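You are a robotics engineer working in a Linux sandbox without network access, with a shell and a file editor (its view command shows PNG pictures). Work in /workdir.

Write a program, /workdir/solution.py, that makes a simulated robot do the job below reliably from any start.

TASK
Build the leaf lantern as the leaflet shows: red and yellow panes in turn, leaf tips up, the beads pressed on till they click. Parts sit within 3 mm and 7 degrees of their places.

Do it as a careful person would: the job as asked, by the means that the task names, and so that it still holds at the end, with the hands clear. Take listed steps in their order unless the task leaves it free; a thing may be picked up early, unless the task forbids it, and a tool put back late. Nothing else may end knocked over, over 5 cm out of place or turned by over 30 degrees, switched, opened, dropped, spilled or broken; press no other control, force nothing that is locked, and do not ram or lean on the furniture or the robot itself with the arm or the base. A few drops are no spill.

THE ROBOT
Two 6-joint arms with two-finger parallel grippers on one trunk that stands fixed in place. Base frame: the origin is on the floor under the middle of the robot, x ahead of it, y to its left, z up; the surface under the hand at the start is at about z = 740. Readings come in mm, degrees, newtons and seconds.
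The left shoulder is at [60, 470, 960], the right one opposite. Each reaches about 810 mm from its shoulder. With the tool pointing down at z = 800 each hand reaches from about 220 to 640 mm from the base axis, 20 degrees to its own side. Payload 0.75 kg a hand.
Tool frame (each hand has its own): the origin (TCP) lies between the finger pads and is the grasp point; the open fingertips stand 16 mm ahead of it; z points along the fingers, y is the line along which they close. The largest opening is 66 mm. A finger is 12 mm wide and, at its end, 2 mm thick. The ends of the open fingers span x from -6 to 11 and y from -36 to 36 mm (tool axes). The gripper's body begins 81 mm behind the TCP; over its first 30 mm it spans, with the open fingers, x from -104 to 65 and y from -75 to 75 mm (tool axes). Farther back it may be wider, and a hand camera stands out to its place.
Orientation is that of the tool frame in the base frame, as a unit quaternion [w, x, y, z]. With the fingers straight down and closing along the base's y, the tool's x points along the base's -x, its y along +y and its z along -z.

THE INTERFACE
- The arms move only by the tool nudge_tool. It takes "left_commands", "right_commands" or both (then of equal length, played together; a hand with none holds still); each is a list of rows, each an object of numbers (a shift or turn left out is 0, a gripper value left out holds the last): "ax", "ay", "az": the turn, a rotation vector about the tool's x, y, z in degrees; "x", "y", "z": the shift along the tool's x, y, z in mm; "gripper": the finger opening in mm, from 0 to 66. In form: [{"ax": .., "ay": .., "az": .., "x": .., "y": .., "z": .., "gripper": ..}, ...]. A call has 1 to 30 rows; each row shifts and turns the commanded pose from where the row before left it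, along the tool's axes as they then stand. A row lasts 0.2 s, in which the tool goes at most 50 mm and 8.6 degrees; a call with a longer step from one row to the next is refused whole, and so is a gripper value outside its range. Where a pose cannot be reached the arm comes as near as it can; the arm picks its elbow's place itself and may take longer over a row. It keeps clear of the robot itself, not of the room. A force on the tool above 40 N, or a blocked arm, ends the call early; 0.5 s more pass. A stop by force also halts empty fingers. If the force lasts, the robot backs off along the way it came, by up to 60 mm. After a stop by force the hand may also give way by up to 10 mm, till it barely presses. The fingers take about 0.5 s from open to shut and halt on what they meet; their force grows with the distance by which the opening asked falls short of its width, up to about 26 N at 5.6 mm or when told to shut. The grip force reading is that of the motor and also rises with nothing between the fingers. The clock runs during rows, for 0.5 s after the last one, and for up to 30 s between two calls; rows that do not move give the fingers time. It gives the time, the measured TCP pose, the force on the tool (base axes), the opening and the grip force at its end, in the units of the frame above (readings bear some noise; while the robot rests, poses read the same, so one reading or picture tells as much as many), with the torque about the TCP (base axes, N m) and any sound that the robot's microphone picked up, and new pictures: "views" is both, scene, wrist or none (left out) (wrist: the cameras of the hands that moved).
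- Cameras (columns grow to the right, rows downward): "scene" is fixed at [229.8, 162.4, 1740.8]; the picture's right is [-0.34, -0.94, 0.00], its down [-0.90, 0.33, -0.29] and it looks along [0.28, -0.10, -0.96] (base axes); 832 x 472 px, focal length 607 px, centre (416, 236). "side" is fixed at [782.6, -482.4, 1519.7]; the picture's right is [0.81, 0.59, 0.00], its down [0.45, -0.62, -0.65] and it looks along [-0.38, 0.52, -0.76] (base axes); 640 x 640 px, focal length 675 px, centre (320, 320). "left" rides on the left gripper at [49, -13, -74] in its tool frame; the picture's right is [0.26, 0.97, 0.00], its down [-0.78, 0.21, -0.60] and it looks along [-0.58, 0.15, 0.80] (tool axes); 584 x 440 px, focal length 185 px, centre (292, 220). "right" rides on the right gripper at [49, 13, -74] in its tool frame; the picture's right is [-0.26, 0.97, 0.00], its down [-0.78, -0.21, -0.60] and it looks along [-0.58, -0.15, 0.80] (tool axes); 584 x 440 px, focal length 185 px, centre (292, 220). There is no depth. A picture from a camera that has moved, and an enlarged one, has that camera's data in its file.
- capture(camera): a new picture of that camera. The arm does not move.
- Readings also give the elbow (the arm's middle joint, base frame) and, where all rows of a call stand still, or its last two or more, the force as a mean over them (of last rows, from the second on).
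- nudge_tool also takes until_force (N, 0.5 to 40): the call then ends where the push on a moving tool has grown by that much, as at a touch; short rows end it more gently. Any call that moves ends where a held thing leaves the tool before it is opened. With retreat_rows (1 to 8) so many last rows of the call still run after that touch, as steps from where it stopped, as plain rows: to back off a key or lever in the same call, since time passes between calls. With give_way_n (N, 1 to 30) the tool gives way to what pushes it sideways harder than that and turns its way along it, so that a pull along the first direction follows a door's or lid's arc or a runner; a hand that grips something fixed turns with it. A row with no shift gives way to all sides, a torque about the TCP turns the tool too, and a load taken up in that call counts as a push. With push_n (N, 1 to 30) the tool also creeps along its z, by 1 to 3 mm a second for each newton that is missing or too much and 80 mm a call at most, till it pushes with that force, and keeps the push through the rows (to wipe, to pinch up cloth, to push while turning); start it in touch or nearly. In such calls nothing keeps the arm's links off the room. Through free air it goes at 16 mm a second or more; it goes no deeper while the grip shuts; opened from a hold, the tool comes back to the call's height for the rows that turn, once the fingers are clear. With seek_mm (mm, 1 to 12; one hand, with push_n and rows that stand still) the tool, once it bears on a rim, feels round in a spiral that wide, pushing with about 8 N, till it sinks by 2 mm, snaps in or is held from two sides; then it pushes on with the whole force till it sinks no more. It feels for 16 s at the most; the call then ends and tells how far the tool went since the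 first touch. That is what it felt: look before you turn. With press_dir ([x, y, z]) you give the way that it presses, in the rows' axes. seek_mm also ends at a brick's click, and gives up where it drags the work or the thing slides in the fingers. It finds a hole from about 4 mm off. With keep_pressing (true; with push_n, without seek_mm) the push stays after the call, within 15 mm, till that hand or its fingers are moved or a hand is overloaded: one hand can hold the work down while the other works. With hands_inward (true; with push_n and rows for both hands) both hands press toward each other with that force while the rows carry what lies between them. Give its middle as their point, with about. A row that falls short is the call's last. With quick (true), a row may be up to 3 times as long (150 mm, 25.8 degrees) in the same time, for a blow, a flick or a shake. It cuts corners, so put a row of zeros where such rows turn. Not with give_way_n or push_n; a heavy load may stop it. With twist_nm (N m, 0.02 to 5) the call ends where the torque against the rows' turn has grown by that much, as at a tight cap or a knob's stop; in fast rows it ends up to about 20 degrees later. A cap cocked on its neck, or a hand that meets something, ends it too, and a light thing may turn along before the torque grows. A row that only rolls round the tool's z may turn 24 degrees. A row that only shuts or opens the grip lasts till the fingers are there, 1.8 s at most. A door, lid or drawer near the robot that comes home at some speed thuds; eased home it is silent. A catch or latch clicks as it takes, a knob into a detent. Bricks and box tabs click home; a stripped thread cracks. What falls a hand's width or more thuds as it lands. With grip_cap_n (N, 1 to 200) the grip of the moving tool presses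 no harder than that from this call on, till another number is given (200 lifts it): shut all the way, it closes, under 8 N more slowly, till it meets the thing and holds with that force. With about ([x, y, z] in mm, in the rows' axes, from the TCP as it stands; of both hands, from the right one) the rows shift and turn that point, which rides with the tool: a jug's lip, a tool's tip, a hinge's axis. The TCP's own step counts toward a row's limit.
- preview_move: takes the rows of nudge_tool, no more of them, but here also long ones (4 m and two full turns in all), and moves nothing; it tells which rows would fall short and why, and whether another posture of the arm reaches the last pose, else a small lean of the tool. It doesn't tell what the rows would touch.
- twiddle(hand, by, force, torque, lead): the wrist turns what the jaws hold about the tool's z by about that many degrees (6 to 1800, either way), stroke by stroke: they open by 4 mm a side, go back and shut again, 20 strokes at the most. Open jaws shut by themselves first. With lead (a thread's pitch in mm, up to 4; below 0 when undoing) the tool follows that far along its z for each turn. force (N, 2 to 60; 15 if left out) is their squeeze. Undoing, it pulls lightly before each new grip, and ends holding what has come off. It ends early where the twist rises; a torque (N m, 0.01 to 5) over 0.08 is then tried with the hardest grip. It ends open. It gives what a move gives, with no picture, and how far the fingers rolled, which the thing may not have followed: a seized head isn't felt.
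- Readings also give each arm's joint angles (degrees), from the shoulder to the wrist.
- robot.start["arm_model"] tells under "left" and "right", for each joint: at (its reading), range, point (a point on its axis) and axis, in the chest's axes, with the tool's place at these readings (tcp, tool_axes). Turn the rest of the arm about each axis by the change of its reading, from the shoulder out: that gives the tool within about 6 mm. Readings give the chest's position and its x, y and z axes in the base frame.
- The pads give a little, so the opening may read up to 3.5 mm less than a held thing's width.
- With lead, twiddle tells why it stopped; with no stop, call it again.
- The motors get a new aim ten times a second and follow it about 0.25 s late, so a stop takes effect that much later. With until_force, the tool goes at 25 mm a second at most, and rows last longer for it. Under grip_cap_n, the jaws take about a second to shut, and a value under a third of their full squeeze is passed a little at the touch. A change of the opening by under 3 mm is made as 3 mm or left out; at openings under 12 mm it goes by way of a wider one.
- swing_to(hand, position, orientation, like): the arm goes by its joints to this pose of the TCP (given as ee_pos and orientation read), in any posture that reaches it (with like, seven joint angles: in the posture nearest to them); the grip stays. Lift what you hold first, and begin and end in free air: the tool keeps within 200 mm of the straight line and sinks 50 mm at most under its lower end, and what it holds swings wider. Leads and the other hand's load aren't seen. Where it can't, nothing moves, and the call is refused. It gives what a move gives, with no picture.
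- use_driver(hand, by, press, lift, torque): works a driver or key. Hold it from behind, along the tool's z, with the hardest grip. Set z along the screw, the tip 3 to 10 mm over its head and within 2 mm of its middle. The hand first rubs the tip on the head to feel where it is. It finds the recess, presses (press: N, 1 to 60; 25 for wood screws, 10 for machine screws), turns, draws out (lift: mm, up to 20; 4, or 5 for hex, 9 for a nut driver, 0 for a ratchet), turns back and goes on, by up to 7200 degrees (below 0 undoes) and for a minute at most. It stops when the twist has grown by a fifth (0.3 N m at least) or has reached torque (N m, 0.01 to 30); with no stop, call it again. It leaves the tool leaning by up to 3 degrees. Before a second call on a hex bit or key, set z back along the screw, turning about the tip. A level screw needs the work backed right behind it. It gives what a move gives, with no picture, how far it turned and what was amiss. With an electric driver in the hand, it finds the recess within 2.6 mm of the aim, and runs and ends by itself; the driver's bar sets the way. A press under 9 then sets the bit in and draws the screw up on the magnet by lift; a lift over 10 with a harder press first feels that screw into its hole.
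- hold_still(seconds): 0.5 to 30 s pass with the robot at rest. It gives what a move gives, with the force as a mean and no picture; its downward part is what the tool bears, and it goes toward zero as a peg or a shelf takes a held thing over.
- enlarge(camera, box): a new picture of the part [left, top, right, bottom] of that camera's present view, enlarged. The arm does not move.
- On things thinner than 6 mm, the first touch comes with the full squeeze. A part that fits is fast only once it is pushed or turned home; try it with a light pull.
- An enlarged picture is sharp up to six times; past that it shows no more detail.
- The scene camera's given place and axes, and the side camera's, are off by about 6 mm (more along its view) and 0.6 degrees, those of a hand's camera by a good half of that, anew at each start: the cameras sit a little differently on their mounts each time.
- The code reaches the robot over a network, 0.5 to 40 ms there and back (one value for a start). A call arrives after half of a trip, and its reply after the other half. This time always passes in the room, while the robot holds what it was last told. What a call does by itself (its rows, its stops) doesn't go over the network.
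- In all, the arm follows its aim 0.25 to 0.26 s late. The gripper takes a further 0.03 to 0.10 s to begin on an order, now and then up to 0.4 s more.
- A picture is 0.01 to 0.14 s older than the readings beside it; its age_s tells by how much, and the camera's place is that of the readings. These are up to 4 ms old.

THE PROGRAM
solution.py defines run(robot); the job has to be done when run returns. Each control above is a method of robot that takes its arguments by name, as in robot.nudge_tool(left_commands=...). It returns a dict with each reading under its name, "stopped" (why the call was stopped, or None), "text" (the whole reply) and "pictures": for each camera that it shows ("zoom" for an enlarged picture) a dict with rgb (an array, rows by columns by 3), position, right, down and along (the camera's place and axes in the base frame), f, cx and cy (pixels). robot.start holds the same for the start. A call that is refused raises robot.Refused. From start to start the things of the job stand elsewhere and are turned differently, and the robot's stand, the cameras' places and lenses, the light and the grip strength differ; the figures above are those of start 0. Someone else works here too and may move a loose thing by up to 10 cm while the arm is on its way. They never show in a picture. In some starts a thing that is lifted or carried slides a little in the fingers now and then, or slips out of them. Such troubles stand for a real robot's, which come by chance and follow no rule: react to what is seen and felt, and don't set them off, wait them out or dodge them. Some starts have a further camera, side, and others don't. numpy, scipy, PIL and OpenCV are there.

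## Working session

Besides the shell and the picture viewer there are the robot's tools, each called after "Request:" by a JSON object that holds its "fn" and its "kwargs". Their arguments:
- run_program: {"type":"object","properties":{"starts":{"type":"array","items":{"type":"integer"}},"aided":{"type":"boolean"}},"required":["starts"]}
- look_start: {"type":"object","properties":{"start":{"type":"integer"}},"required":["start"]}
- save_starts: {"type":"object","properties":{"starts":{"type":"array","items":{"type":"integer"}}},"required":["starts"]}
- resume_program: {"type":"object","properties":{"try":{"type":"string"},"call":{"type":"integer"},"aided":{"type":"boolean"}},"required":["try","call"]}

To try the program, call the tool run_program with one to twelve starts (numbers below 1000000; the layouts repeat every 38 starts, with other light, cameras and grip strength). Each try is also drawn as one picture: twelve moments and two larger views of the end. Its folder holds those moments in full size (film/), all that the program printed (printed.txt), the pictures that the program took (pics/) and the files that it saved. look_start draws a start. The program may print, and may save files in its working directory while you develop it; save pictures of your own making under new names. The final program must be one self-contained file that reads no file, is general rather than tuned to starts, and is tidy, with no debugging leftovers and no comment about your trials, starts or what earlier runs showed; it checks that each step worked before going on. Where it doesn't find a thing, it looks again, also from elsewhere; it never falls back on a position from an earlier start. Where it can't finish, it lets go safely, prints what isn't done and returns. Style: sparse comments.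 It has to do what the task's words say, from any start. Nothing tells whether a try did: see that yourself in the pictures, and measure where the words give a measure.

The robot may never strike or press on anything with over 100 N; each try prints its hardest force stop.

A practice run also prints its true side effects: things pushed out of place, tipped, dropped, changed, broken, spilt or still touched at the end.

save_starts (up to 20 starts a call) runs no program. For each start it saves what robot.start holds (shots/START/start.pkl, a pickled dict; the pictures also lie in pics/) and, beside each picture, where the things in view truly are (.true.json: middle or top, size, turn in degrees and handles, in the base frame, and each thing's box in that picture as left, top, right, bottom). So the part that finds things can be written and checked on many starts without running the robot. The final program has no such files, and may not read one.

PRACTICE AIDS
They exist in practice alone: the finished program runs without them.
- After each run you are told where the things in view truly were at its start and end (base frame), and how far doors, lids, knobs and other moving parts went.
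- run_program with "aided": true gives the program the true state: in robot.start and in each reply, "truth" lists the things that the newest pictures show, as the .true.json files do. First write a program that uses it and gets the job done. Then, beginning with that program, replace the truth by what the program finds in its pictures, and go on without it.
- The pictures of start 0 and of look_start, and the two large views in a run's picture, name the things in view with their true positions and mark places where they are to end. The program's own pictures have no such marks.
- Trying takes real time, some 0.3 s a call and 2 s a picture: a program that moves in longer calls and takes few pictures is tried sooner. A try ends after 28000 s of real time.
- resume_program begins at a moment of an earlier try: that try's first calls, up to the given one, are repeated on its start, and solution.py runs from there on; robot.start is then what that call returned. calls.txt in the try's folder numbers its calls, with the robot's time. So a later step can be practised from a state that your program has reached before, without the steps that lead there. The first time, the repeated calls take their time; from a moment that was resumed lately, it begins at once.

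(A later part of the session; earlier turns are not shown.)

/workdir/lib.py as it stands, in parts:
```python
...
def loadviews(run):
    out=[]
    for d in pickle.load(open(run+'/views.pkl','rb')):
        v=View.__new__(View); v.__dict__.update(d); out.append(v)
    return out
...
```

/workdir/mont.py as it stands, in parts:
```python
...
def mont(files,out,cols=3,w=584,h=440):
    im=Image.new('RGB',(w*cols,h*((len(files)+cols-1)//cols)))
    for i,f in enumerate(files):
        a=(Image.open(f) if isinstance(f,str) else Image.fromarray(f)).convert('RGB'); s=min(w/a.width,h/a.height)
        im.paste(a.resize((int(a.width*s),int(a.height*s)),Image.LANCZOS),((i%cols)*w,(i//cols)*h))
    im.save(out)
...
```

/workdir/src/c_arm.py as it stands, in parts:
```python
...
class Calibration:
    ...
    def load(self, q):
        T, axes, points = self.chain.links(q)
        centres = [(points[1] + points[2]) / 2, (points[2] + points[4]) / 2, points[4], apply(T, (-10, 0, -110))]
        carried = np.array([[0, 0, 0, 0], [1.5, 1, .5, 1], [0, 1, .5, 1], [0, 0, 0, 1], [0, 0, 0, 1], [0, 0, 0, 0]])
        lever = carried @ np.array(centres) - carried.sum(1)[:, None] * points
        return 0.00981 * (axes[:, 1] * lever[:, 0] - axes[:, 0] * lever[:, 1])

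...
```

```bash
cd /workdir; cat src/c_arm.py
```

```text
# ---------------------------------------------------------------- arms

JOINTS = [0, 1, 3, 4, 5, 6]
SURFACE = 745.0


class Trouble(Exception):
    """A step that did not work as meant."""


def angle_about(axis, a, b):
    return math.atan2(axis @ np.cross(a, b), a @ b - (a @ axis) * (b @ axis))


class Chain:
    """An arm's kinematics as its motors see it, in the base frame."""

    def __init__(self, model, chest):
        self.axes = unit(np.array(model["axis"])[JOINTS])
        self.points = np.array(model["point"])[JOINTS] + chest
        self.limits = np.array(model["range"])[JOINTS] * RAD
        u, _, vt = np.linalg.svd(np.array(model["tool_axes"]).T)
        self.home = frame(u @ vt, np.array(model["tcp"]) + chest)
        self.home, self.axes, self.points = self.links(-np.array(model["at"])[JOINTS] * RAD)
        self.shoulder, self.elbow, self.wrist = self.points[[1, 2, 4]]
        self.wrist_in_tool = apply(inv(self.home), self.wrist)

    def links(self, q):
        """The tool's pose, and each joint's axis and point."""
        R, p = np.eye(3), np.zeros(3)
        axes, points = np.empty((6, 3)), np.empty((6, 3))
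        for i in range(6):
            axes[i], points[i] = R @ self.axes[i], R @ self.points[i] + p
            R = R @ rot(self.axes[i] * q[i])
            p = points[i] - R @ self.points[i]
        return frame(R, p) @ self.home, axes, points

    def fk(self, q):
        return self.links(q)[0]

    def jacobian(self, q):
        T, axes, points = self.links(q)
        return T, np.r_[np.cross(axes, T[:3, 3] - points).T, axes.T]

    def ik(self, T):
        """Joint angles with the elbow up and the wrist bent down; None out of reach."""
        a = self.axes
        goal = apply(T, self.wrist_in_tool) - self.shoulder
        upper, fore = self.elbow - self.shoulder, self.wrist - self.elbow
        cos = (goal @ goal - upper @ upper - fore @ fore) / (2 * math.sqrt((upper @ upper) * (fore @ fore)))
        if abs(cos) > 1:
            return None
        q = np.zeros(6)
        q[0] = angle_about(a[0], np.cross(a[1], EZ), goal)
        q[2] = math.acos(cos) - angle_about(a[2], upper, fore)
        q[1] = angle_about(a[1], upper + rot(a[2] * q[2]) @ fore, rot(-a[0] * q[0]) @ goal)
        rest = (rot(a[0] * q[0]) @ rot(a[1] * (q[1] + q[2]))).T @ T[:3, :3] @ self.home[:3, :3].T
        aim = rest @ a[5]
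        q[4] = math.acos(np.clip(aim @ a[5], -1, 1))
        q[3] = angle_about(a[3], rot(a[4] * q[4]) @ a[5], aim)
        q[5] = angle_about(a[5], a[4], (rot(a[3] * q[3]) @ rot(a[4] * q[4])).T @ rest @ a[4])
        return q


class Calibration:
    """Kalman filter from motor angles to the true pose over the mat.

    State: joint offsets 0:6, sag 6:12, stand 12:18, camera mount 18:24, link lengths 24:26, and joint
    offsets that hold only near the last picture 26:32.
    """

    LOCAL = 0.09 * RAD

    def __init__(self, chain, mount):
        self.chain, self.mount = chain, mount
        self.x = np.zeros(32)
        self.x[14] = -SURFACE
        spread = np.r_[np.array([1, 1, 1, 3, 3, 3]) * RAD, np.array([0, .1, .15, .5, .5, 0]) * RAD,
                       15, 15, 8, np.array([.1, .1, 1]) * RAD, 3, 3, 3, [.35 * RAD] * 3, 1, 1, [self.LOCAL] * 6]
        self.P = np.diag(spread ** 2)
        self.seen_at = np.zeros(6)

    def nearness(self, q):
        return math.exp(-np.linalg.norm(q - self.seen_at) / (25 * RAD))

    def load(self, q):
        T, axes, points = self.chain.links(q)
        centres = [(points[1] + points[2]) / 2, (points[2] + points[4]) / 2, points[4], apply(T, (-10, 0, -110))]
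        carried = np.array([[0, 0, 0, 0], [1.5, 1, .5, 1], [0, 1, .5, 1], [0, 0, 0, 1], [0, 0, 0, 1], [0, 0, 0, 0]])
        lever = carried @ np.array(centres) - carried.sum(1)[:, None] * points
        return 0.00981 * (axes[:, 1] * lever[:, 0] - axes[:, 0] * lever[:, 1])

    def offsets(self, q):
        return self.x[:6] + self.x[6:12] * self.load(q) + self.x[26:] * self.nearness(q)

    def stand(self):
        return frame(rot(self.x[15:18]), self.x[12:15])

    def stretch(self, points):
        return unit(points[[2, 4]] - points[[1, 2]])

    def tool(self, q):
        T, _, points = self.chain.links(q + self.offsets(q))
        T[:3, 3] += self.x[24:26] @ self.stretch(points)
        return self.stand() @ T

    def lens(self):
        return nudged(self.mount, self.x[18:24])

    def joints(self, T):
        T = inv(self.stand()) @ T
        true = self.chain.ik(T)
        if true is None:
            return None
        true = self.chain.ik(shift(*-self.x[24:26] @ self.stretch(self.chain.links(true)[2])) @ T)
        if true is None:
            return None
        return true - self.offsets(true - self.offsets(true - self.x[:6]))

    def expect(self, q):
        """The camera's pose at q, its derivative by the state, and its covariance."""
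        fade = np.r_[np.ones(26), [self.nearness(q)] * 6]
        self.x *= fade
        self.P = self.P * np.outer(fade, fade) + np.diag((1 - fade ** 2) * self.LOCAL ** 2)
        self.seen_at = q.copy()
        tool, stand = self.tool(q), self.stand()
        T = tool @ self.lens()
        _, axes, points = self.chain.links(q + self.offsets(q))
        axes, points = axes @ stand[:3, :3].T, apply(stand, points)
        J = np.r_[np.cross(axes, T[:3, 3] - points).T, axes.T]
        H = np.zeros((6, 32))
        H[:, :6], H[:, 6:12], H[:, 26:] = J, J * self.load(q), J
        H[:, 12:18] = np.eye(6)
        H[:3, 15:18] = np.cross(np.eye(3), T[:3, 3] - stand[:3, 3]).T
        H[:3, 18:21] = H[3:, 21:24] = tool[:3, :3]
        H[:3, 24:26] = self.stretch(points).T
        return T, H, H @ self.P @ H.T + np.diag([.15 ** 2] * 3 + [(.05 * RAD) ** 2] * 3)

    def learn(self, q, seen, cov, gate=60):
        for _ in range(3):
            T, H, S = self.expect(q)
            e, S = gap(T, seen), S + cov
            if _ == 0:
                before, self.surprise = self.x.copy(), e @ np.linalg.solve(S, e)
                if self.surprise > gate:
                    return False
            K = np.linalg.solve(S, H @ self.P).T
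            self.x = before + K @ (e + H @ (self.x - before))
        self.P = self.P - K @ H @ self.P
        self.P = (self.P + self.P.T) / 2
        return True


class Arm:
    """One arm. Poses are true poses over the mat; commands allow for each joint's dead band."""

    STIFFNESS = np.array([43, 265, 227, 78, 37, 10.4]) * 1000

    def __init__(self, robot, side):
        self.robot, self.side, self.other = robot, side, None
        self.chain = Chain(robot.start["arm_model"][side], np.array(robot.start["chest position"]))
        self.read(robot.start)
        self.cal = Calibration(self.chain, inv(self.chain.fk(self.q)) @ View(robot.start["pictures"][side]).told)
        self.command = self.q.copy()
        self.trim = np.zeros((2, 6))
        self.opening = self.width
        self.locks = 0
        self.heard = ""
        self.thing = self.hold = None

    def read(self, reply):
        w, x, y, z = reply[self.side + "_orientation"]
        self.q = np.array(reply[self.side + "_joint angles"])[JOINTS] * RAD
        self.refine(frame(Rotation.from_quat([x, y, z, w]).as_matrix(), reply[self.side + "_ee_pos"]), 0.04, 0.04)
        self.width = reply[self.side + "_gripper_width"]
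        self.force = np.array(reply.get(self.side + "_mean force", reply[self.side + "_contact_force"]))

    def refine(self, told, turn_noise, joint_noise):
        T, J = self.chain.jacobian(self.q)
        w = 1 / np.r_[[0.06] * 3, [turn_noise * RAD] * 3]
        A = np.r_[J * w[:, None], np.eye(6) / (joint_noise * RAD)]
        self.q = self.q + np.linalg.lstsq(A, np.r_[gap(T, told) * w, np.zeros(6)], rcond=None)[0]

    def take_in(self, reply):
        self.read(reply)
        self.other.read(reply)
        self.heard += reply["text"]
        return not reply["stopped"] and "out of reach" not in reply["text"]

    @property
    def pose(self):
        return self.cal.tool(self.q)

    def edge(self, q, way):
        """How far the command has to lead each joint for it to move that way."""
        reach = min(abs(self.cal.load(q)[1]) / 13, 1.2)
        middle = np.array([0, -0.15 - 0.45 * reach, 0.1, 0, -0.05, 0]) * RAD
        half = np.array([0.14, 0.6 + 0.5 * reach, 0.3, 0.12, 0.24, 0.14]) * RAD
        return middle + way * half + self.trim[0] * (1 - way) / 2 + self.trim[1] * (1 + way) / 2

    def rest(self):
        """Tell the motors to stay where they are, which also makes their command known."""
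        self.command = self.q + self.edge(self.q, 0)
        T = self.chain.fk(self.command)
        x, y, z, w = Rotation.from_matrix(T[:3, :3]).as_quat()
        try:
            self.take_in(self.robot.swing_to(hand=self.side, position=T[:3, 3].tolist(), orientation=[w, x, y, z]))
        except self.robot.Refused:
            self.command = self.q.copy()

    def send(self, commands, pause=0, grip=None, **options):
        """Play joint commands, one a row."""
        T, rows = self.chain.fk(self.command), []
        for self.command in commands:
            d = gap(T, self.chain.fk(self.command))
            n = int(max(np.linalg.norm(d[:3]) / 48, np.linalg.norm(d[3:]) / (8.3 * RAD))) + 1
            for _ in range(n):
                step = np.r_[d[:3] @ T[:3, :3], d[3:] @ T[:3, :3] / RAD] / n
                rows.append(dict(zip(("x", "y", "z", "ax", "ay", "az"), map(float, step))))
                T = nudged(T, d / n)
        rows += [{} for _ in range(pause)]
        if grip is not None:
            rows[0]["gripper"] = self.opening = float(grip)
        for i in range(0, len(rows), 30):
            if not self.take_in(self.robot.nudge_tool(**{self.side + "_commands": rows[i:i + 30]}, **options)):
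                self.rest()
                return False
        return True

    def follow(self, path, free=True, **options):
        """Go through joint angles, leading each joint by its dead band; in free air, learn those bands."""
        commands, anchor, way, run = [], self.q.copy(), np.zeros(6), np.zeros(6)
        for q in path:
            moves = np.abs(q - anchor) > 0.04 * RAD
            run = np.where(moves & (np.sign(q - anchor) != way), 0, run) + moves * np.abs(q - anchor)
            way, anchor = np.where(moves, np.sign(q - anchor), way), np.where(moves, q, anchor)
            commands.append(anchor + self.edge(q, way))
        done = self.send(commands, **options)
        if done and free:
            miss = np.clip(anchor - self.q, -RAD, RAD) * (run > 0.1 * RAD) * np.array([.2, .45, .3, .1, .25, .1])
            self.trim += np.array([miss * (way < 0), miss * (way > 0)])
        return done

    def reachable(self, T, bend=24, wrist=18):
        q = self.cal.joints(T)
        if q is None or q[2] < bend * RAD or q[4] < wrist * RAD:
            return None
        room = np.minimum(q - self.chain.limits[:, 0], self.chain.limits[:, 1] - q)
        return q if room.min() > bend / 3 * RAD else None

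    @staticmethod
    def fractions(rows):
        n = int(rows * 1.25 + 1.5)
        speed = np.minimum(1, np.minimum(np.arange(n) + 1, n - np.arange(n) - 0.5) / max(1, min(3, n / 3)))
        return np.cumsum(speed) / speed.sum()

    def line(self, T, step=25, **options):
        """Straight to a pose."""
        A = self.pose
        d = gap(A, T)
        rows = max(np.linalg.norm(d[:3]) / step, np.linalg.norm(d[3:]) / (5 * RAD))
        path = [self.reachable(nudged(A, d * s), 6, 4) for s in self.fractions(rows)]
        if any(q is None for q in path) or np.abs(np.diff([self.q] + path, axis=0)).max() > 40 * RAD:
            raise Trouble("no straight way for the %s arm" % self.side)
        return self.follow(path, **options)

    def swing(self, *stations, **options):
        """By the joints through these angles."""
        path, at = [], self.q
        for q in stations:
            along = [self.chain.fk(at + (q - at) * s) for s in np.linspace(0, 1, 6)]
            d = np.array([gap(A, B) for A, B in zip(along, along[1:])])
            rows = max(np.linalg.norm(d[:, :3], axis=1).sum() / 36, np.linalg.norm(d[:, 3:], axis=1).sum() / (7 * RAD),
                       np.abs(q - at).max() / (9 * RAD))
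            path += [at + (q - at) * s for s in self.fractions(rows)]
            at = q
        return self.follow(path, **options)

    def jacobian(self, point):
        _, axes, points = self.chain.links(self.q + self.cal.offsets(self.q))
        return np.r_[np.cross(axes, apply(inv(self.cal.stand()), point) - points).T, axes.T]

    def settle(self, T, tip=(0, 0, 0), tol=(0.6, 1.5, 0.8), tries=6):
        """Bring the tool's point tip to where pose T has it; tol is level and upright mm, and degrees."""
        weight = 1 / np.r_[tol[0], tol[0], tol[1], [tol[2] * RAD] * 3]
        at = shift(*tip)
        for n in range(tries + 1):
            now = self.pose @ at
            e = gap(now, T @ at) * weight
            off = max(np.linalg.norm(e[:2]), abs(e[2]), np.linalg.norm(e[3:]))
            if off < 1 + 0.08 * n or n == tries:
                return off
            J = self.jacobian(now[:3, 3]) * weight[:, None]
            best = None
            for used in map(np.array, itertools.product((False, True), repeat=6)):
                dq, A = np.zeros(6), J[:, used]
                dq[used] = np.linalg.solve(A.T @ A + np.eye(used.sum()) / (3 * RAD) ** 2, A.T @ e)
                cost = np.sum((J @ dq - e) ** 2) + np.sum((A * 0.05 * RAD) ** 2) + 0.01 * used.sum()
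                if best is None or cost < best[0]:
                    best = cost, dq
            self.follow([self.q + best[1]], pause=1)

    def press(self, q, point, force, rows=2, **options):
        """From joint angles q, bear on a point with a force through the joints' springs."""
        goal = q + self.edge(q, 0) + self.jacobian(point)[:3].T @ force / self.STIFFNESS
        return self.send([self.command + (goal - self.command) * (i + 1) / rows for i in range(rows)], **options)

    def grip(self, opening, **options):
        self.send([], pause=2, grip=opening, **options)
        return self.width

    def picture(self, pic):
        view = View(pic)
        self.refine(view.told @ inv(self.cal.mount), 0.01, 0.5)
        view.arm, view.q, view.T = self, self.q, self.pose @ self.cal.lens()
        return view

    def capture(self):
        return self.picture(self.robot.capture(camera=self.side)["pictures"][self.side])

    def enlarge(self, view, pts, margin=8):
        """An enlarged picture of these points, or None if view doesn't hold them."""
        px = view.project(pts)
        low, high = np.maximum(px.min(0) - margin, 0), np.minimum(px.max(0) + margin, view.size - 1)
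        if (high - low).min() < 12 or ((high - low) / view.size).max() > 0.75:
            return None
        box = [int(low[0]), int(low[1]), int(high[0]) + 1, int(high[1]) + 1]
        return self.picture(self.robot.enlarge(camera=self.side, box=box)["pictures"]["zoom"])

    def true_up(self, view):
        """Learn from the mat's grid in a picture where the arm truly is."""
        guess, _, S = self.cal.expect(view.q)
        spread = np.sqrt(np.diag(S))
        sure = spread[:3].max() < 1.5 and spread[3:].max() < 0.6 * RAD
        for lost in (False, True)[not sure:]:
            found = grid_pose(view, guess, lost)
            if found is not None and self.cal.learn(view.q, *found):
                self.locks += 1
                return True
        return False


def pointing(p, yaw=0.0, tilt=0.0):
    """The tool at p, fingers down, then tilted so that they point toward the heading yaw."""
    return upright(p, yaw) @ frame(np.diag([-1.0, 1, -1])) @ turn(EY, -tilt)
```

```bash
cd /workdir; cat src/d_shapes.py; cat lib.py; cat solution.py; cat show.py mont.py
```

```text
# ---------------------------------------------------------------- shapes

def block(xs, ys, zs):
    return np.array(list(itertools.product(xs, ys, zs)), float)


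def lathe(profile, n=20, phase=0.0):
    return np.concatenate([ring(r, z, n, phase) for r, z in profile])


def stack(outline, *levels):
    return np.concatenate([np.c_[outline[:, :2], np.full(len(outline), z)] for z in levels])


def triangle(side, corner, z=0.0):
    """A triangle with cut corners, one of them toward +x; the arguments are distances from its middle."""
    half = (2 * side - corner) / math.sqrt(3)
    return np.concatenate([apply(turn(EZ, a), [[corner, -half, z], [corner, half, z]]) for a in (0, 120, 240)])


def hexagon(flat, corner, z=0.0):
    """A hexagon with blunt corners toward multiples of 60 degrees."""
    half = 2 * flat - math.sqrt(3) * corner
    return np.concatenate([apply(turn(EZ, a), [[corner, -half, z], [corner, half, z]]) for a in range(0, 360, 60)])


class Solid:
    """A convex body. Its colour is one name, or a pair for its level faces and its sides."""

    def __init__(self, pts, colour=None):
        hull = ConvexHull(pts)
        first, face = np.unique(np.round(hull.equations, 3) + 0.0, axis=0, return_index=True, return_inverse=True)[1:]
        self.planes, self.points, face = hull.equations[first], pts[hull.vertices], face.ravel()
        self.middle = (self.points.min(0) + self.points.max(0)) / 2
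        self.radius = np.linalg.norm(self.points - self.middle, axis=1).max()
        level, side = colour if isinstance(colour, tuple) else (colour, colour)
        self.colours = [level if abs(n) > 0.99 else side for n in self.planes[:, 2]]
        self.edges = [(*pts[np.delete(hull.simplices[i], k)], face[i], face[j])
                      for i, around in enumerate(hull.neighbors) for k, j in enumerate(around) if face[i] != face[j]]
        self.facets = pts[hull.simplices]

    def distance(self, pts):
        return (pts @ self.planes[:, :3].T + self.planes[:, 3]).max(-1)

    def hides(self, eye, pts, grow):
        """Which points the body, grown by so much, hides from eye."""
        rate = (pts - eye) @ self.planes[:, :3].T
        at = (grow - self.planes[:, :3] @ eye - self.planes[:, 3]) / np.where(np.abs(rate) < 1e-9, 1e-9, rate)
        return np.maximum(np.where(rate < 0, at, 0).max(1), 0) < np.minimum(np.where(rate < 0, 1, at).min(1), 1)

    def skin(self, pitch):
        """Points all over its surface."""
        pts = [self.points]
        for a, b, c in self.facets:
            n = int(max(np.linalg.norm(d) for d in (a - b, b - c, c - a)) / pitch * 1.5) + 1
            i, j = np.nonzero(np.add.outer(np.arange(n + 1), np.arange(n + 1)) <= n)
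            pts.append(a + np.outer(i / n, b - a) + np.outer(j / n, c - a))
        pts = np.concatenate(pts)
        free, tree, kept = np.ones(len(pts), bool), cKDTree(pts), []
        for i in np.argsort(-(np.abs(pts @ self.planes[:, :3].T + self.planes[:, 3]) < 0.01).sum(1), kind="stable"):
            if free[i]:
                kept.append(i)
                free[tree.query_ball_point(pts[i], pitch * 0.8)] = False
        return pts[kept]


class Kind:
    """A kind of thing: convex bodies, and samples along the outlines of its patches of colour."""

    def __init__(self, name, solids, marks=(), pitch=3.0, skip=None):
        self.name, self.solids = name, solids
        self.points = np.concatenate([s.points for s in solids])
        self.middle = (self.points.min(0) + self.points.max(0)) / 2
        self.radius = np.linalg.norm(self.points - self.middle, axis=1).max()
        self.skin = np.concatenate([s.skin(8) for s in solids])
        rows = []

        def add(a, b, inward, face, beyond, colour, pitch):
            n = int(np.linalg.norm(b - a) / pitch) + 1
            for at in a + np.outer((np.arange(n) + 0.5) / n, b - a):
                if not (skip and skip(at)):
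                    rows.append((at, unit(b - a), inward, face, beyond, colour))

        for s in solids:
            for a, b, f, g in s.edges:
                face, other = s.planes[f, :3], s.planes[g, :3]
                if s.colours[f]:
                    inward = unit(face * (face @ other) - other)
                    add(a, b, inward, face, other * (s.colours[f] == s.colours[g]), s.colours[f], pitch)
        for loop, face, colour in marks:
            for a, b in zip(loop, np.roll(loop, 1, 0)):
                out = unit(np.cross(b - a, face))
                add(a, b, out * np.sign(out @ (a - loop.mean(0))), face, np.zeros(3), colour, 4)
        if rows:
            self.at, self.along, self.inward, self.face, self.beyond, self.colour = map(np.array, zip(*rows))


PIN_RING, BASE_TOP, RECESS = 62.0, 29.0, 4.0
TENON, POST_TOP, PIN_TOP, ROOF_THICK = 11.7, 104.0, 117.0, 6.0
PANE_WIDE, PANE_HIGH, BEAD_HIGH, TABLE = 54.0, 88.0, 15.8, -9.0
SPOKES = [turn(EZ, 60 * k) @ shift(PIN_RING) for k in range(6)]


def in_groove(p):
    across = apply(turn(EZ, -wrap(math.degrees(math.atan2(p[1], p[0])) - 60, 120)
                        ), [np.hypot(p[0], p[1]), 0, 0])
    return abs(across[1]) < 3.2 and across[0] > 7 or (abs(p[2] - TENON) < 0.1 and np.hypot(p[0], p[1]) < 7)


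BASE = Kind("base", [Solid(stack(hexagon(71.0, 80.6), 0, BASE_TOP), ("wood", None))],
            [(apply(S @ turn(EZ, 180), triangle(4.15, 6.7, BASE_TOP)), EZ, "wood") for S in SPOKES], 6,
            skip=lambda p: p[2] < 1 or np.hypot(p[0], p[1]) > 79.5)
ROOF = Kind("roof", [Solid(stack(hexagon(67.4, 76.8), 0, ROOF_THICK), ("wood", None)),
                     Solid(lathe([(11, 6), (11, 21)]), "brown"),
                     Solid(lathe([(11, 21), (13, 24), (13, 29), (11, 31)]), "brown")],
            [(apply(S, ring(2.9, z, 8)), n, "wood") for S in SPOKES for z, n in ((0, -EZ), (ROOF_THICK, EZ))], 6,
            skip=lambda p: np.hypot(p[0], p[1]) > 75.5 or abs(p[2] - 21) < 0.1)
LIGHT = Kind("tea light", [Solid(lathe([(19, 0), (19, 17)], 24), ("white", None)),
                           Solid(lathe([(3, 17), (5, 25), (0.8, 38)], 12), "flame")])
POST = Kind("post", [Solid(lathe([(9.24, TENON), (9.24, POST_TOP)], 6, 30), "brown"),
                     Solid(np.r_[triangle(2.8, 4.55), stack(triangle(4.0, 6.5), 2.5, TENON)], "brown"),
                     Solid(lathe([(2.5, POST_TOP), (2.5, PIN_TOP - 4), (0.8, PIN_TOP)], 12), "wood")], skip=in_groove)
PANE = Kind("pane", [Solid(np.r_[block((-0.8, 0.8), (-25.5, 25.5), (0,)),
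                                 block((-1.5, 1.5), (-27, 27), (2.5, PANE_HIGH))], "black")],
            [(np.array([[x, -20, 7], [x, 20, 7], [x, 20, 81], [x, -20, 81]]), EX * np.sign(x), "black") for x in (-1.5, 1.5)], 4)
BEAD = Kind("bead", [Solid(lathe([(6, 0), (7.8, 3), (7.8, 8), (7.5, 12), (5.5, BEAD_HIGH)], 16), "orange")])
RACK = Kind("rack", [Solid(block((-13, 13), (-20, 20), (0, 13)))])
STAND = Kind("stand", [Solid(block((-7, 7), (-21, 21), (0, 13)))])


class Thing:
    def __init__(self, kind, T, colour=None):
        self.kind, self.T, self.colour = kind, T, colour
        self.slot = None

    @property
    def middle(self):
        return apply(self.T, self.kind.middle)


def jaw(*sections):
    return np.concatenate([block((x0, x1), (y0, y1), (z,)) for x0, x1, y0, y1, z in sections])


class Hand:
    """The gripper's bodies in the tool's frame."""

    TIP, WAIST, HEEL = (-2.7, 7, 0, 2, 16), (-21, 18.5, 1, 21, -32), (-29, 29, 2, 27, -46)
    FINGER = Solid(jaw(TIP, HEEL, (-24, 24, 2, 27, -72)))
    FINGER_SEEN = [Solid(jaw(TIP, WAIST)), Solid(jaw(WAIST, HEEL, (-29, 29, 2, 27, -56), (-22, 22, 2, 27, -72)))]
    FINGER_SKIN = FINGER.skin(4.5)

    def __init__(self, side):
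        y = -14 if side == "left" else 14
        self.body = [Solid(b) for b in (
            block((-23, 23), (-76, 76), (-100, -72)), block((-38, 30), (-28, 28), (-135, -78)),
            np.array([(x, w, z) for w in (-24, 24) for x, z in ((-36, -112), (-62, -106), (-98, -90), (-108, -94),
                                                                (-119, -122), (-80, -141), (-36, -134))], float),
            lathe([(42, -135), (45, -225)], 8),
            np.r_[block((22,), (y - 4, y + 4), (-86, -78)), block((44, 64), (y - 12, y + 12), (-91, -72)), [[57, y, -68]]])]
        self.body_skin = np.concatenate([s.skin(10) for s in self.body])

    @staticmethod
    def sides(opening):
        return [frame(np.diag([1.0, s, 1]), (0, s * opening / 2, 0)) for s in (-1, 1)]

    def skin(self, opening):
        """Surface points, and how much clearance each needs on top of the margin asked for."""
        pts = np.concatenate([apply(S, self.FINGER_SKIN) for S in self.sides(opening)] + [self.body_skin])
        return pts, np.clip(-pts[:, 2] / 20, 0, 4)

    def solids(self, T, opening):
        return [(self.FINGER, T @ S) for S in self.sides(opening)] + [(s, T) for s in self.body]

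    def seen_solids(self, T, opening):
        return [(s, T @ S) for S in self.sides(opening) for s in self.FINGER_SEEN] + [(self.body[0], T)]
import glob as _g, pickle, time, sys
for _f in sorted(_g.glob('/workdir/src/[a-y]_*.py')): exec(compile(open(_f).read(),_f,'exec'))
np.set_printoptions(precision=2, suppress=True, linewidth=190)
import json
from PIL import Image
def loadpic(path):
    d=json.load(open(path[:-4]+'.json')); d['rgb']=np.array(Image.open(path).convert('RGB')); return d

import os
class Counted:
    """dev wrapper: counts calls, keeps last truth"""
    def __init__(s,robot,n=0):
        s._r=robot; s.n=n; s.start=robot.start; s.Refused=robot.Refused; s.truth={}
    def __getattr__(s,k):
        f=getattr(s._r,k)
        def g(**kw):
            s.n+=1
            r=f(**kw)
            if isinstance(r,dict) and r.get('truth'): s.last_truth=r['truth']
            return r
        return g
_out=None
def P(*a):
    global _out
    if _out is None: _out=open('log.txt','w')
    print(*a,file=_out,flush=True)
DEG=np.r_[1,1,1,RAD,RAD,RAD]
import io
class _Pk(pickle.Pickler):
    def persistent_id(s,o): return 'robot' if isinstance(o,Counted) else None
    def reducer_override(s,o):
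        if isinstance(o,type) and o.__name__ in globals() and globals()[o.__name__] is o: return _cls,(o.__name__,)
        return NotImplemented
def _cls(n): return globals()[n]
def checkpoint(robot,state,name=''):
    with open('ck_%04d.pkl'%robot.n,'wb') as f: _Pk(f).dump(state)
    P('checkpoint',robot.n,name)
def restore(robot,path):
    class U(pickle.Unpickler):
        def persistent_load(s,pid): return robot
    return U(open(path,'rb')).load()
def box(c,s): return np.array(list(itertools.product(*[(c[i]-s[i],c[i]+s[i]) for i in range(3)])))
def aim(a,eye,target,prefer=None):
    """dev: tool pose whose camera at eye looks roughly at target"""
    best=None
    z0=unit(np.array(target,float)-eye)
    for dx in (0,-15,15,-30,30):
      for roll in range(0,360,10):
        x=unit(np.cross(z0,EZ) if abs(z0[2])<0.95 else np.cross(z0,EX)); C=frame(np.c_[x,np.cross(z0,x),z0],eye)@turn(EZ,roll)@turn(EX,dx)
        T=C@inv(a.cal.lens()); q=a.reachable(T)
        if q is None: continue
        low=apply(T,np.r_[box((0,0,-40),(15,45,56)),box((-20,0,-110),(85,75,30))])[:,2].min()
        c=abs(dx)*0.02+abs(q[3])+abs(q[5])*0.5+max(0,30-low)*0.2+(prefer(T) if prefer else 0)
        if best is None or c<best[0]: best=c,T,low
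    return best[1]
def loadviews(run):
    out=[]
    for d in pickle.load(open(run+'/views.pkl','rb')):
        v=View.__new__(View); v.__dict__.update(d); out.append(v)
    return out
def rectify(v,T,xr,yr,S,grid=None,gamma=1.0):
    """dev: picture of the plane z=0 of frame T; x to the right, y up"""
    a,b=np.meshgrid(np.arange(xr[0],xr[1],1/S),np.arange(yr[1],yr[0],-1/S))
    px=v.project(apply(T,np.stack([a,b,0*a],-1))).astype(np.float32)
    im=cv2.remap((255*(v.rgb/255.)**gamma).astype(np.uint8),px[...,0],px[...,1],cv2.INTER_CUBIC)
    if grid:
        o=im.copy()
        for k in np.arange(math.ceil(xr[0]/grid)*grid,xr[1],grid):
            u=int(round((k-xr[0])*S)); cv2.line(o,(u,0),(u,9999),(0,255,255) if k else (255,0,0),1); cv2.putText(im,'%g'%k,(u,12),0,0.38,(255,0,255)); cv2.putText(o,'%g'%k,(u,12),0,0.38,(255,0,255))
        for k in np.arange(math.ceil(yr[0]/grid)*grid,yr[1],grid):
            u=int(round((yr[1]-k)*S)); cv2.line(o,(0,u),(9999,u),(0,255,255) if k else (255,0,0),1); cv2.putText(im,'%g'%k,(0,u),0,0.38,(255,0,255)); cv2.putText(o,'%g'%k,(0,u),0,0.38,(255,0,255))
        im=cv2.addWeighted(im,0.55,o,0.45,0)
    return im
def side_of(v,T):
    """dev: frame whose xy plane holds T's z axis (as y) and faces the camera"""
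    eye=apply(inv(T),v.T[:3,3]); n=unit(np.array([eye[0],eye[1],0])); return T@frame(np.c_[np.cross(EZ,n),EZ,n])
def odd(a): return [l for l in a.heard.split('\n') if not l.startswith(('t:','left_','right_','chest','left joints','right joints')) and 'chest axes' not in l]
import sys; sys.path.insert(0,'/workdir')
from lib import *
def run(robot):
    robot=Counted(robot); L,R=Arm(robot,'left'),Arm(robot,'right'); L.other,R.other=R,L; views=[]
    truth=list(robot.start['truth'])
    L.rest(); R.rest()
    for a,sg in ((L,1),(R,-1)):
        a.other.swing(a.other.reachable(pointing([280,-sg*430,250],sg*20)))
        for x,y,z,yaw,tilt in [(330,130,175,-20,0),(330,130,170,-95,0),(350,150,170,50,0),(440,50,175,-25,25),(290,270,170,0,-20),(450,240,175,-10,15),(330,400,170,-20,-10),(470,400,175,-20,10)]:
            T=pointing([x,sg*y,z],sg*yaw,tilt); q=a.reachable(T)
            if q is None: P('no',x,y); continue
            a.swing(q,pause=1); e=gap(T,a.pose)/DEG; v=a.capture(); t=time.time(); g=v.T
            ok=a.true_up(v); v.T=a.cal.tool(v.q)@a.cal.lens(); P(a.side,ok,'move err',e,'cal',gap(g,v.T)/DEG,round(time.time()-t,2)); v.side=a.side; v.width=a.width; v.tool=a.cal.tool(v.q); v.ok=ok; del v.arm; views.append(v)
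            truth+=robot.last_truth
        P(a.trim/RAD,a.cal.x[12:15],a.cal.x[18:21],np.sqrt(np.diag(a.cal.P))[[18,19,20]])
    checkpoint(robot,(L,R,truth))
    pickle.dump([v.__dict__ for v in views],open('views.pkl','wb'))
from lib import *
from mont import mont
run=sys.argv[1]; names=sys.argv[3:]
V=[v for v in loadviews(run) if v.name in names or str(v.n) in names]
ims=[]
for v in V:
    im=v.rgb.copy(); cv2.putText(im,'%s %d'%(v.name,v.n),(5,15),0,0.5,(255,0,255),1); ims.append(im)
mont(ims,'pics/m.png',int(sys.argv[2]))
import sys
from PIL import Image
def mont(files,out,cols=3,w=584,h=440):
    im=Image.new('RGB',(w*cols,h*((len(files)+cols-1)//cols)))
    for i,f in enumerate(files):
        a=(Image.open(f) if isinstance(f,str) else Image.fromarray(f)).convert('RGB'); s=min(w/a.width,h/a.height)
        im.paste(a.resize((int(a.width*s),int(a.height*s)),Image.LANCZOS),((i%cols)*w,(i//cols)*h))
    im.save(out)
if __name__=='__main__':
    mont(sys.argv[2:],'pics/m.png',int(sys.argv[1]))
```

View /workdir/start0/pics/000_scene.png

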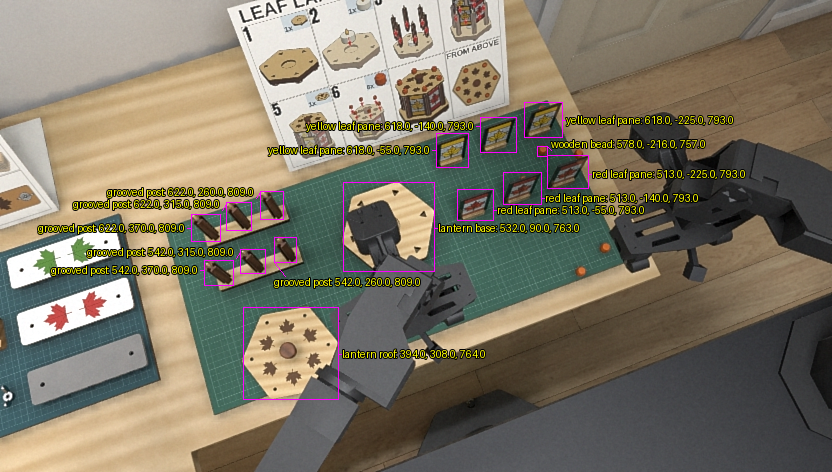

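View /workdir/start0/pics/000_side.png

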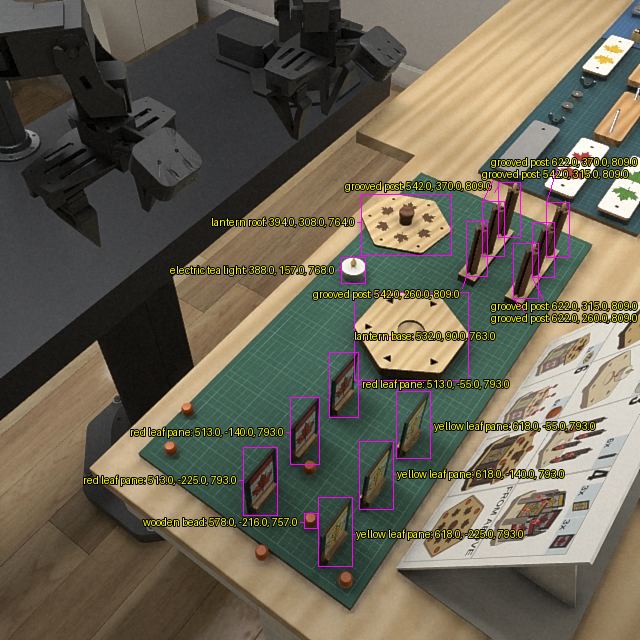

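```bash
cd /workdir; ls shots shots/4 shots/4/pics; cat shots/4/pics/*scene*.true.json | head -c 5000; python3 -c "
from lib import *
from mont import mont
V=loadviews('runs/016_start4')
mont([v.rgb for v in V],'pics/m.png',4,440,330)
"
```

```text
shots:
0
1
10
11
12
13
14
15
16
17
18
19
2
3
4
5
6
7
8
9

shots/4:
pics
start.pkl

shots/4/pics:
000_left.json
000_left.png
000_left.true.json
000_right.json
000_right.png
000_right.true.json
000_scene.json
000_scene.png
000_scene.true.json
000_side.json
000_side.png
000_side.true.json
{"time_s": 0.0, "things": [{"name": "lantern base", "centre": [482.0, 90.0, 763.0], "size": [162.0, 140.0, 29.0], "yaw": -90.0, "tilt": 0, "foot_top_z": [749.0, 778.0], "box": [371, 242, 466, 295]}, {"name": "electric tea light", "centre": [312.0, 194.0, 768.0], "size": [38.0, 38.0, 38.0], "yaw": -86.0, "tilt": 0, "foot_top_z": [749.0, 787.0], "box": [295, 247, 317, 271]}, {"name": "grooved post", "centre": [492.0, 370.0, 809.0], "size": [16.0, 18.0, 118.0], "yaw": -90.0, "tilt": 0, "foot_top_z": [750.0, 867.0], "box": [368, 164, 377, 214]}, {"name": "grooved post", "centre": [492.0, 315.0, 809.0], "size": [16.0, 18.0, 118.0], "yaw": -90.0, "tilt": 0, "foot_top_z": [750.0, 867.0], "box": [376, 171, 386, 223]}, {"name": "grooved post", "centre": [492.0, 260.0, 809.0], "size": [16.0, 18.0, 118.0], "yaw": -90.0, "tilt": 0, "foot_top_z": [750.0, 867.0], "box": [385, 180, 395, 233]}, {"name": "grooved post", "centre": [572.0, 370.0, 809.0], "size": [16.0, 18.0, 118.0], "yaw": -90.0, "tilt": 0, "foot_top_z": [750.0, 867.0], "box": [405, 160, 413, 209]}, {"name": "grooved post", "centre": [572.0, 315.0, 809.0], "size": [16.0, 18.0, 118.0], "yaw": -90.0, "tilt": 0, "foot_top_z": [750.0, 867.0], "box": [414, 167, 423, 218]}, {"name": "grooved post", "centre":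 [572.0, 260.0, 809.0], "size": [16.0, 18.0, 118.0], "yaw": -90.0, "tilt": 0, "foot_top_z": [750.0, 867.0], "box": [424, 175, 434, 227]}, {"name": "red leaf pane", "centre": [463.0, -55.0, 793.0], "size": [54.0, 3.0, 88.0], "yaw": -90.0, "tilt": 2, "foot_top_z": [749.0, 838.0], "box": [433, 259, 452, 328]}, {"name": "yellow leaf pane", "centre": [568.0, -55.0, 793.0], "size": [54.0, 3.0, 88.0], "yaw": -90.0, "tilt": 2, "foot_top_z": [749.0, 838.0], "box": [494, 248, 518, 315]}, {"name": "red leaf pane", "centre": [463.0, -140.0, 793.0], "size": [54.0, 3.0, 88.0], "yaw": -90.0, "tilt": 2, "foot_top_z": [749.0, 838.0], "box": [456, 284, 480, 360]}, {"name": "yellow leaf pane", "centre": [568.0, -140.0, 793.0], "size": [54.0, 3.0, 88.0], "yaw": -90.0, "tilt": 2, "foot_top_z": [749.0, 838.0], "box": [521, 272, 550, 344]}, {"name": "red leaf pane", "centre": [463.0, -225.0, 793.0], "size": [54.0, 3.0, 88.0], "yaw": -90.0, "tilt": 2, "foot_top_z": [749.0, 838.0], "box": [484, 314, 512, 398]}, {"name": "yellow leaf pane", "centre": [568.0, -225.0, 793.0], "size": [54.0, 3.0, 88.0], "yaw": -90.0, "tilt": 2, "foot_top_z": [749.0, 838.0], "box": [553, 299, 588, 379]}, {"name": "lantern roof", "centre": [377.0, 310.0, 764.0], "size": [154.0, 133.0, 31.0], "yaw": -90.0, "tilt": 0, "foot_top_z": [749.0, 780.0], "box": [289, 220, 365, 252]}, {"name": "wooden bead", "centre": [358.0, -69.0, 757.0], "size": [16.0, 16.0, 16.0], "yaw": 126.0, "tilt": 0, "foot_top_z": [749.0, 765.0], "box": [372, 327, 383, 341]}]}
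```

View /workdir/pics/m.png

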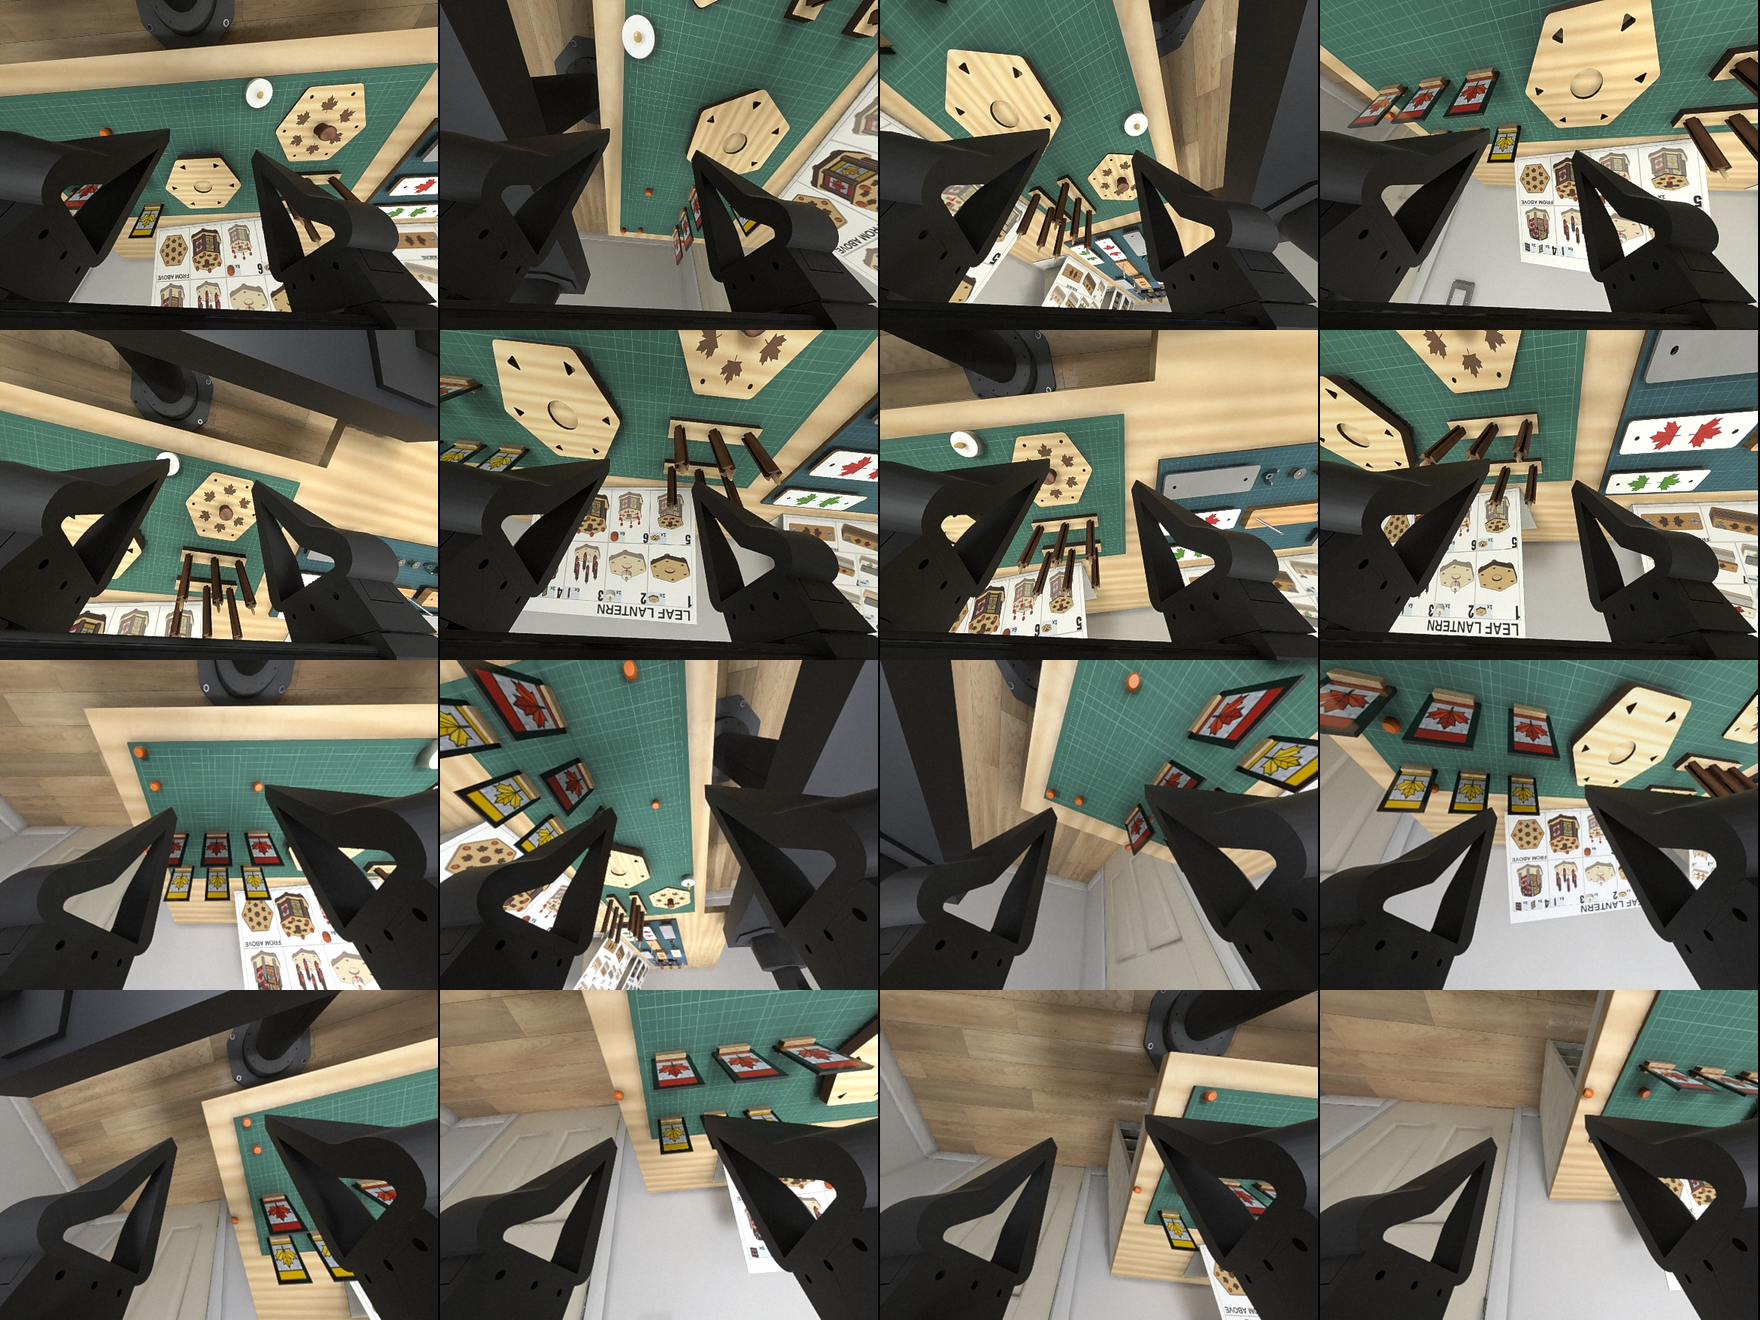

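```bash
cd /workdir; ls pics | head -50; python3 - <<'E'
import json
for s in range(20):
    t={}
    for c in ('scene','side','left','right'):
        try:
            for x in json.load(open(f'shots/{s}/pics/000_{c}.true.json'))['things']: t[(x['name'],tuple(x['centre']))]=x
        except FileNotFoundError: pass
    o=[]
    for (n,c),x in t.items():
        if n in('lantern base','electric tea light','lantern roof','wooden bead'): o.append((n.split()[-1],c,x['yaw'],x['tilt']))
        elif n not in ('grooved post','red leaf pane','yellow leaf pane'): o.append((n,c,x['size']))
    print(s,sorted(o))
E
```

```text
m.png
m0.png
m1.png
p.png
rect.png
0 [('base', (532.0, 90.0, 763.0), -90.0, 0), ('bead', (578.0, -216.0, 757.0), 69.0, 0), ('light', (388.0, 157.0, 768.0), -38.0, 0), ('roof', (394.0, 308.0, 764.0), 81.0, 0)]
1 [('base', (482.0, 90.0, 763.0), -90.0, 0), ('bead', (329.0, -224.0, 757.0), 134.0, 0), ('light', (317.0, 52.0, 768.0), -166.0, 0), ('roof', (377.0, 310.0, 764.0), -90.0, 0)]
2 [('base', (482.0, 140.0, 763.0), -90.0, 0), ('bead', (495.0, -73.0, 757.0), -22.0, 0), ('light', (350.0, 74.0, 768.0), -34.0, 0), ('roof', (377.0, 360.0, 764.0), -90.0, 0)]
3 [('base', (482.0, -10.0, 763.0), -90.0, 0), ('bead', (300.0, -259.0, 757.0), 163.0, 0), ('light', (344.0, -68.0, 768.0), 165.0, 0), ('roof', (368.0, 236.0, 764.0), -25.0, 0)]
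4 [('base', (482.0, 90.0, 763.0), -90.0, 0), ('bead', (358.0, -69.0, 757.0), 126.0, 0), ('light', (312.0, 194.0, 768.0), -86.0, 0), ('roof', (377.0, 310.0, 764.0), -90.0, 0)]
5 [('base', (482.0, -10.0, 763.0), -90.0, 0), ('bead', (311.0, -324.0, 757.0), -146.0, 0), ('light', (315.0, -27.0, 768.0), -148.0, 0), ('roof', (377.0, 210.0, 764.0), -90.0, 0)]
6 [('base', (482.0, 140.0, 763.0), -90.0, 0), ('bead', (378.0, -163.0, 757.0), 67.0, 0), ('light', (341.0, 106.0, 768.0), 147.0, 0), ('roof', (334.0, 361.0, 764.0), -69.0, 0)]
7 [('base', (482.0, 90.0, 763.0), -90.0, 0), ('bead', (323.0, -315.0, 748.0), 18.0, 90), ('light', (341.0, 177.0, 768.0), -138.0, 0), ('roof', (330.0, 343.0, 764.0), -89.0, 0)]
8 [('base', (532.0, -10.0, 763.0), -90.0, 0), ('bead', (589.0, -228.0, 757.0), 91.0, 0), ('light', (388.0, -106.0, 768.0), -16.0, 0), ('roof', (397.0, 226.0, 764.0), -18.0, 0)]
9 [('base', (432.0, 40.0, 763.0), -90.0, 0), ('bead', (457.0, -169.0, 757.0), -44.0, 0), ('light', (282.0, 116.0, 768.0), 119.0, 0), ('roof', (327.0, 260.0, 764.0), -90.0, 0)]
10 [('base', (482.0, 140.0, 763.0), -90.0, 0), ('bead', (303.0, -21.0, 757.0), 45.0, 0), ('light', (315.0, 89.0, 768.0), 75.0, 0), ('roof', (391.0, 358.0, 764.0), -90.0, 0)]
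11 [('base', (482.0, 90.0, 763.0), -90.0, 0), ('bead', (259.0, -150.0, 748.0), -15.0, 180), ('light', (313.0, 61.0, 768.0), -109.0, 0), ('roof', (337.0, 263.0, 764.0), 177.0, 0)]
12 [('base', (432.0, 40.0, 763.0), -90.0, 0), ('bead', (548.0, -230.0, 757.0), -147.0, 0), ('light', (290.0, 133.0, 768.0), 29.0, 0), ('roof', (292.0, 280.0, 764.0), 47.0, 0)]
13 [('base', (432.0, -10.0, 763.0), -90.0, 0), ('bead', (548.0, -314.0, 757.0), -11.0, 0), ('light', (302.0, -106.0, 768.0), -17.0, 0), ('roof', (284.0, 185.0, 764.0), -121.0, 0)]
14 [('base', (532.0, 40.0, 763.0), -90.0, 0), ('bead', (375.0, -282.0, 757.0), -17.0, 0), ('light', (386.0, -16.0, 768.0), 79.0, 0), ('roof', (402.0, 268.0, 764.0), 35.0, 0)]
15 [('base', (482.0, 190.0, 763.0), -90.0, 0), ('bead', (430.0, -130.0, 757.0), 82.0, 0), ('light', (334.0, 115.0, 768.0), 98.0, 0), ('roof', (377.0, 410.0, 764.0), -90.0, 0)]
16 [('base', (532.0, 40.0, 763.0), -90.0, 0), ('bead', (349.0, -144.0, 757.0), 58.0, 0), ('light', (547.0, 163.0, 768.0), -98.0, 0), ('roof', (427.0, 260.0, 764.0), -90.0, 0)]
17 [('base', (482.0, 90.0, 763.0), -90.0, 0), ('bead', (604.0, -226.0, 757.0), 164.0, 0), ('light', (316.0, 47.0, 768.0), -154.0, 0), ('roof', (356.0, 304.0, 764.0), -149.0, 0)]
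18 [('base', (482.0, 40.0, 763.0), -90.0, 0), ('bead', (513.0, -158.0, 757.0), -166.0, 0), ('light', (326.0, 3.0, 768.0), -76.0, 0), ('roof', (367.0, 291.0, 764.0), 83.0, 0)]
19 [('base', (482.0, 90.0, 763.0), -90.0, 0), ('bead', (307.0, -269.0, 757.0), 15.0, 0), ('light', (354.0, 34.0, 768.0), 106.0, 0), ('roof', (341.0, 289.0, 764.0), -143.0, 0)]
```

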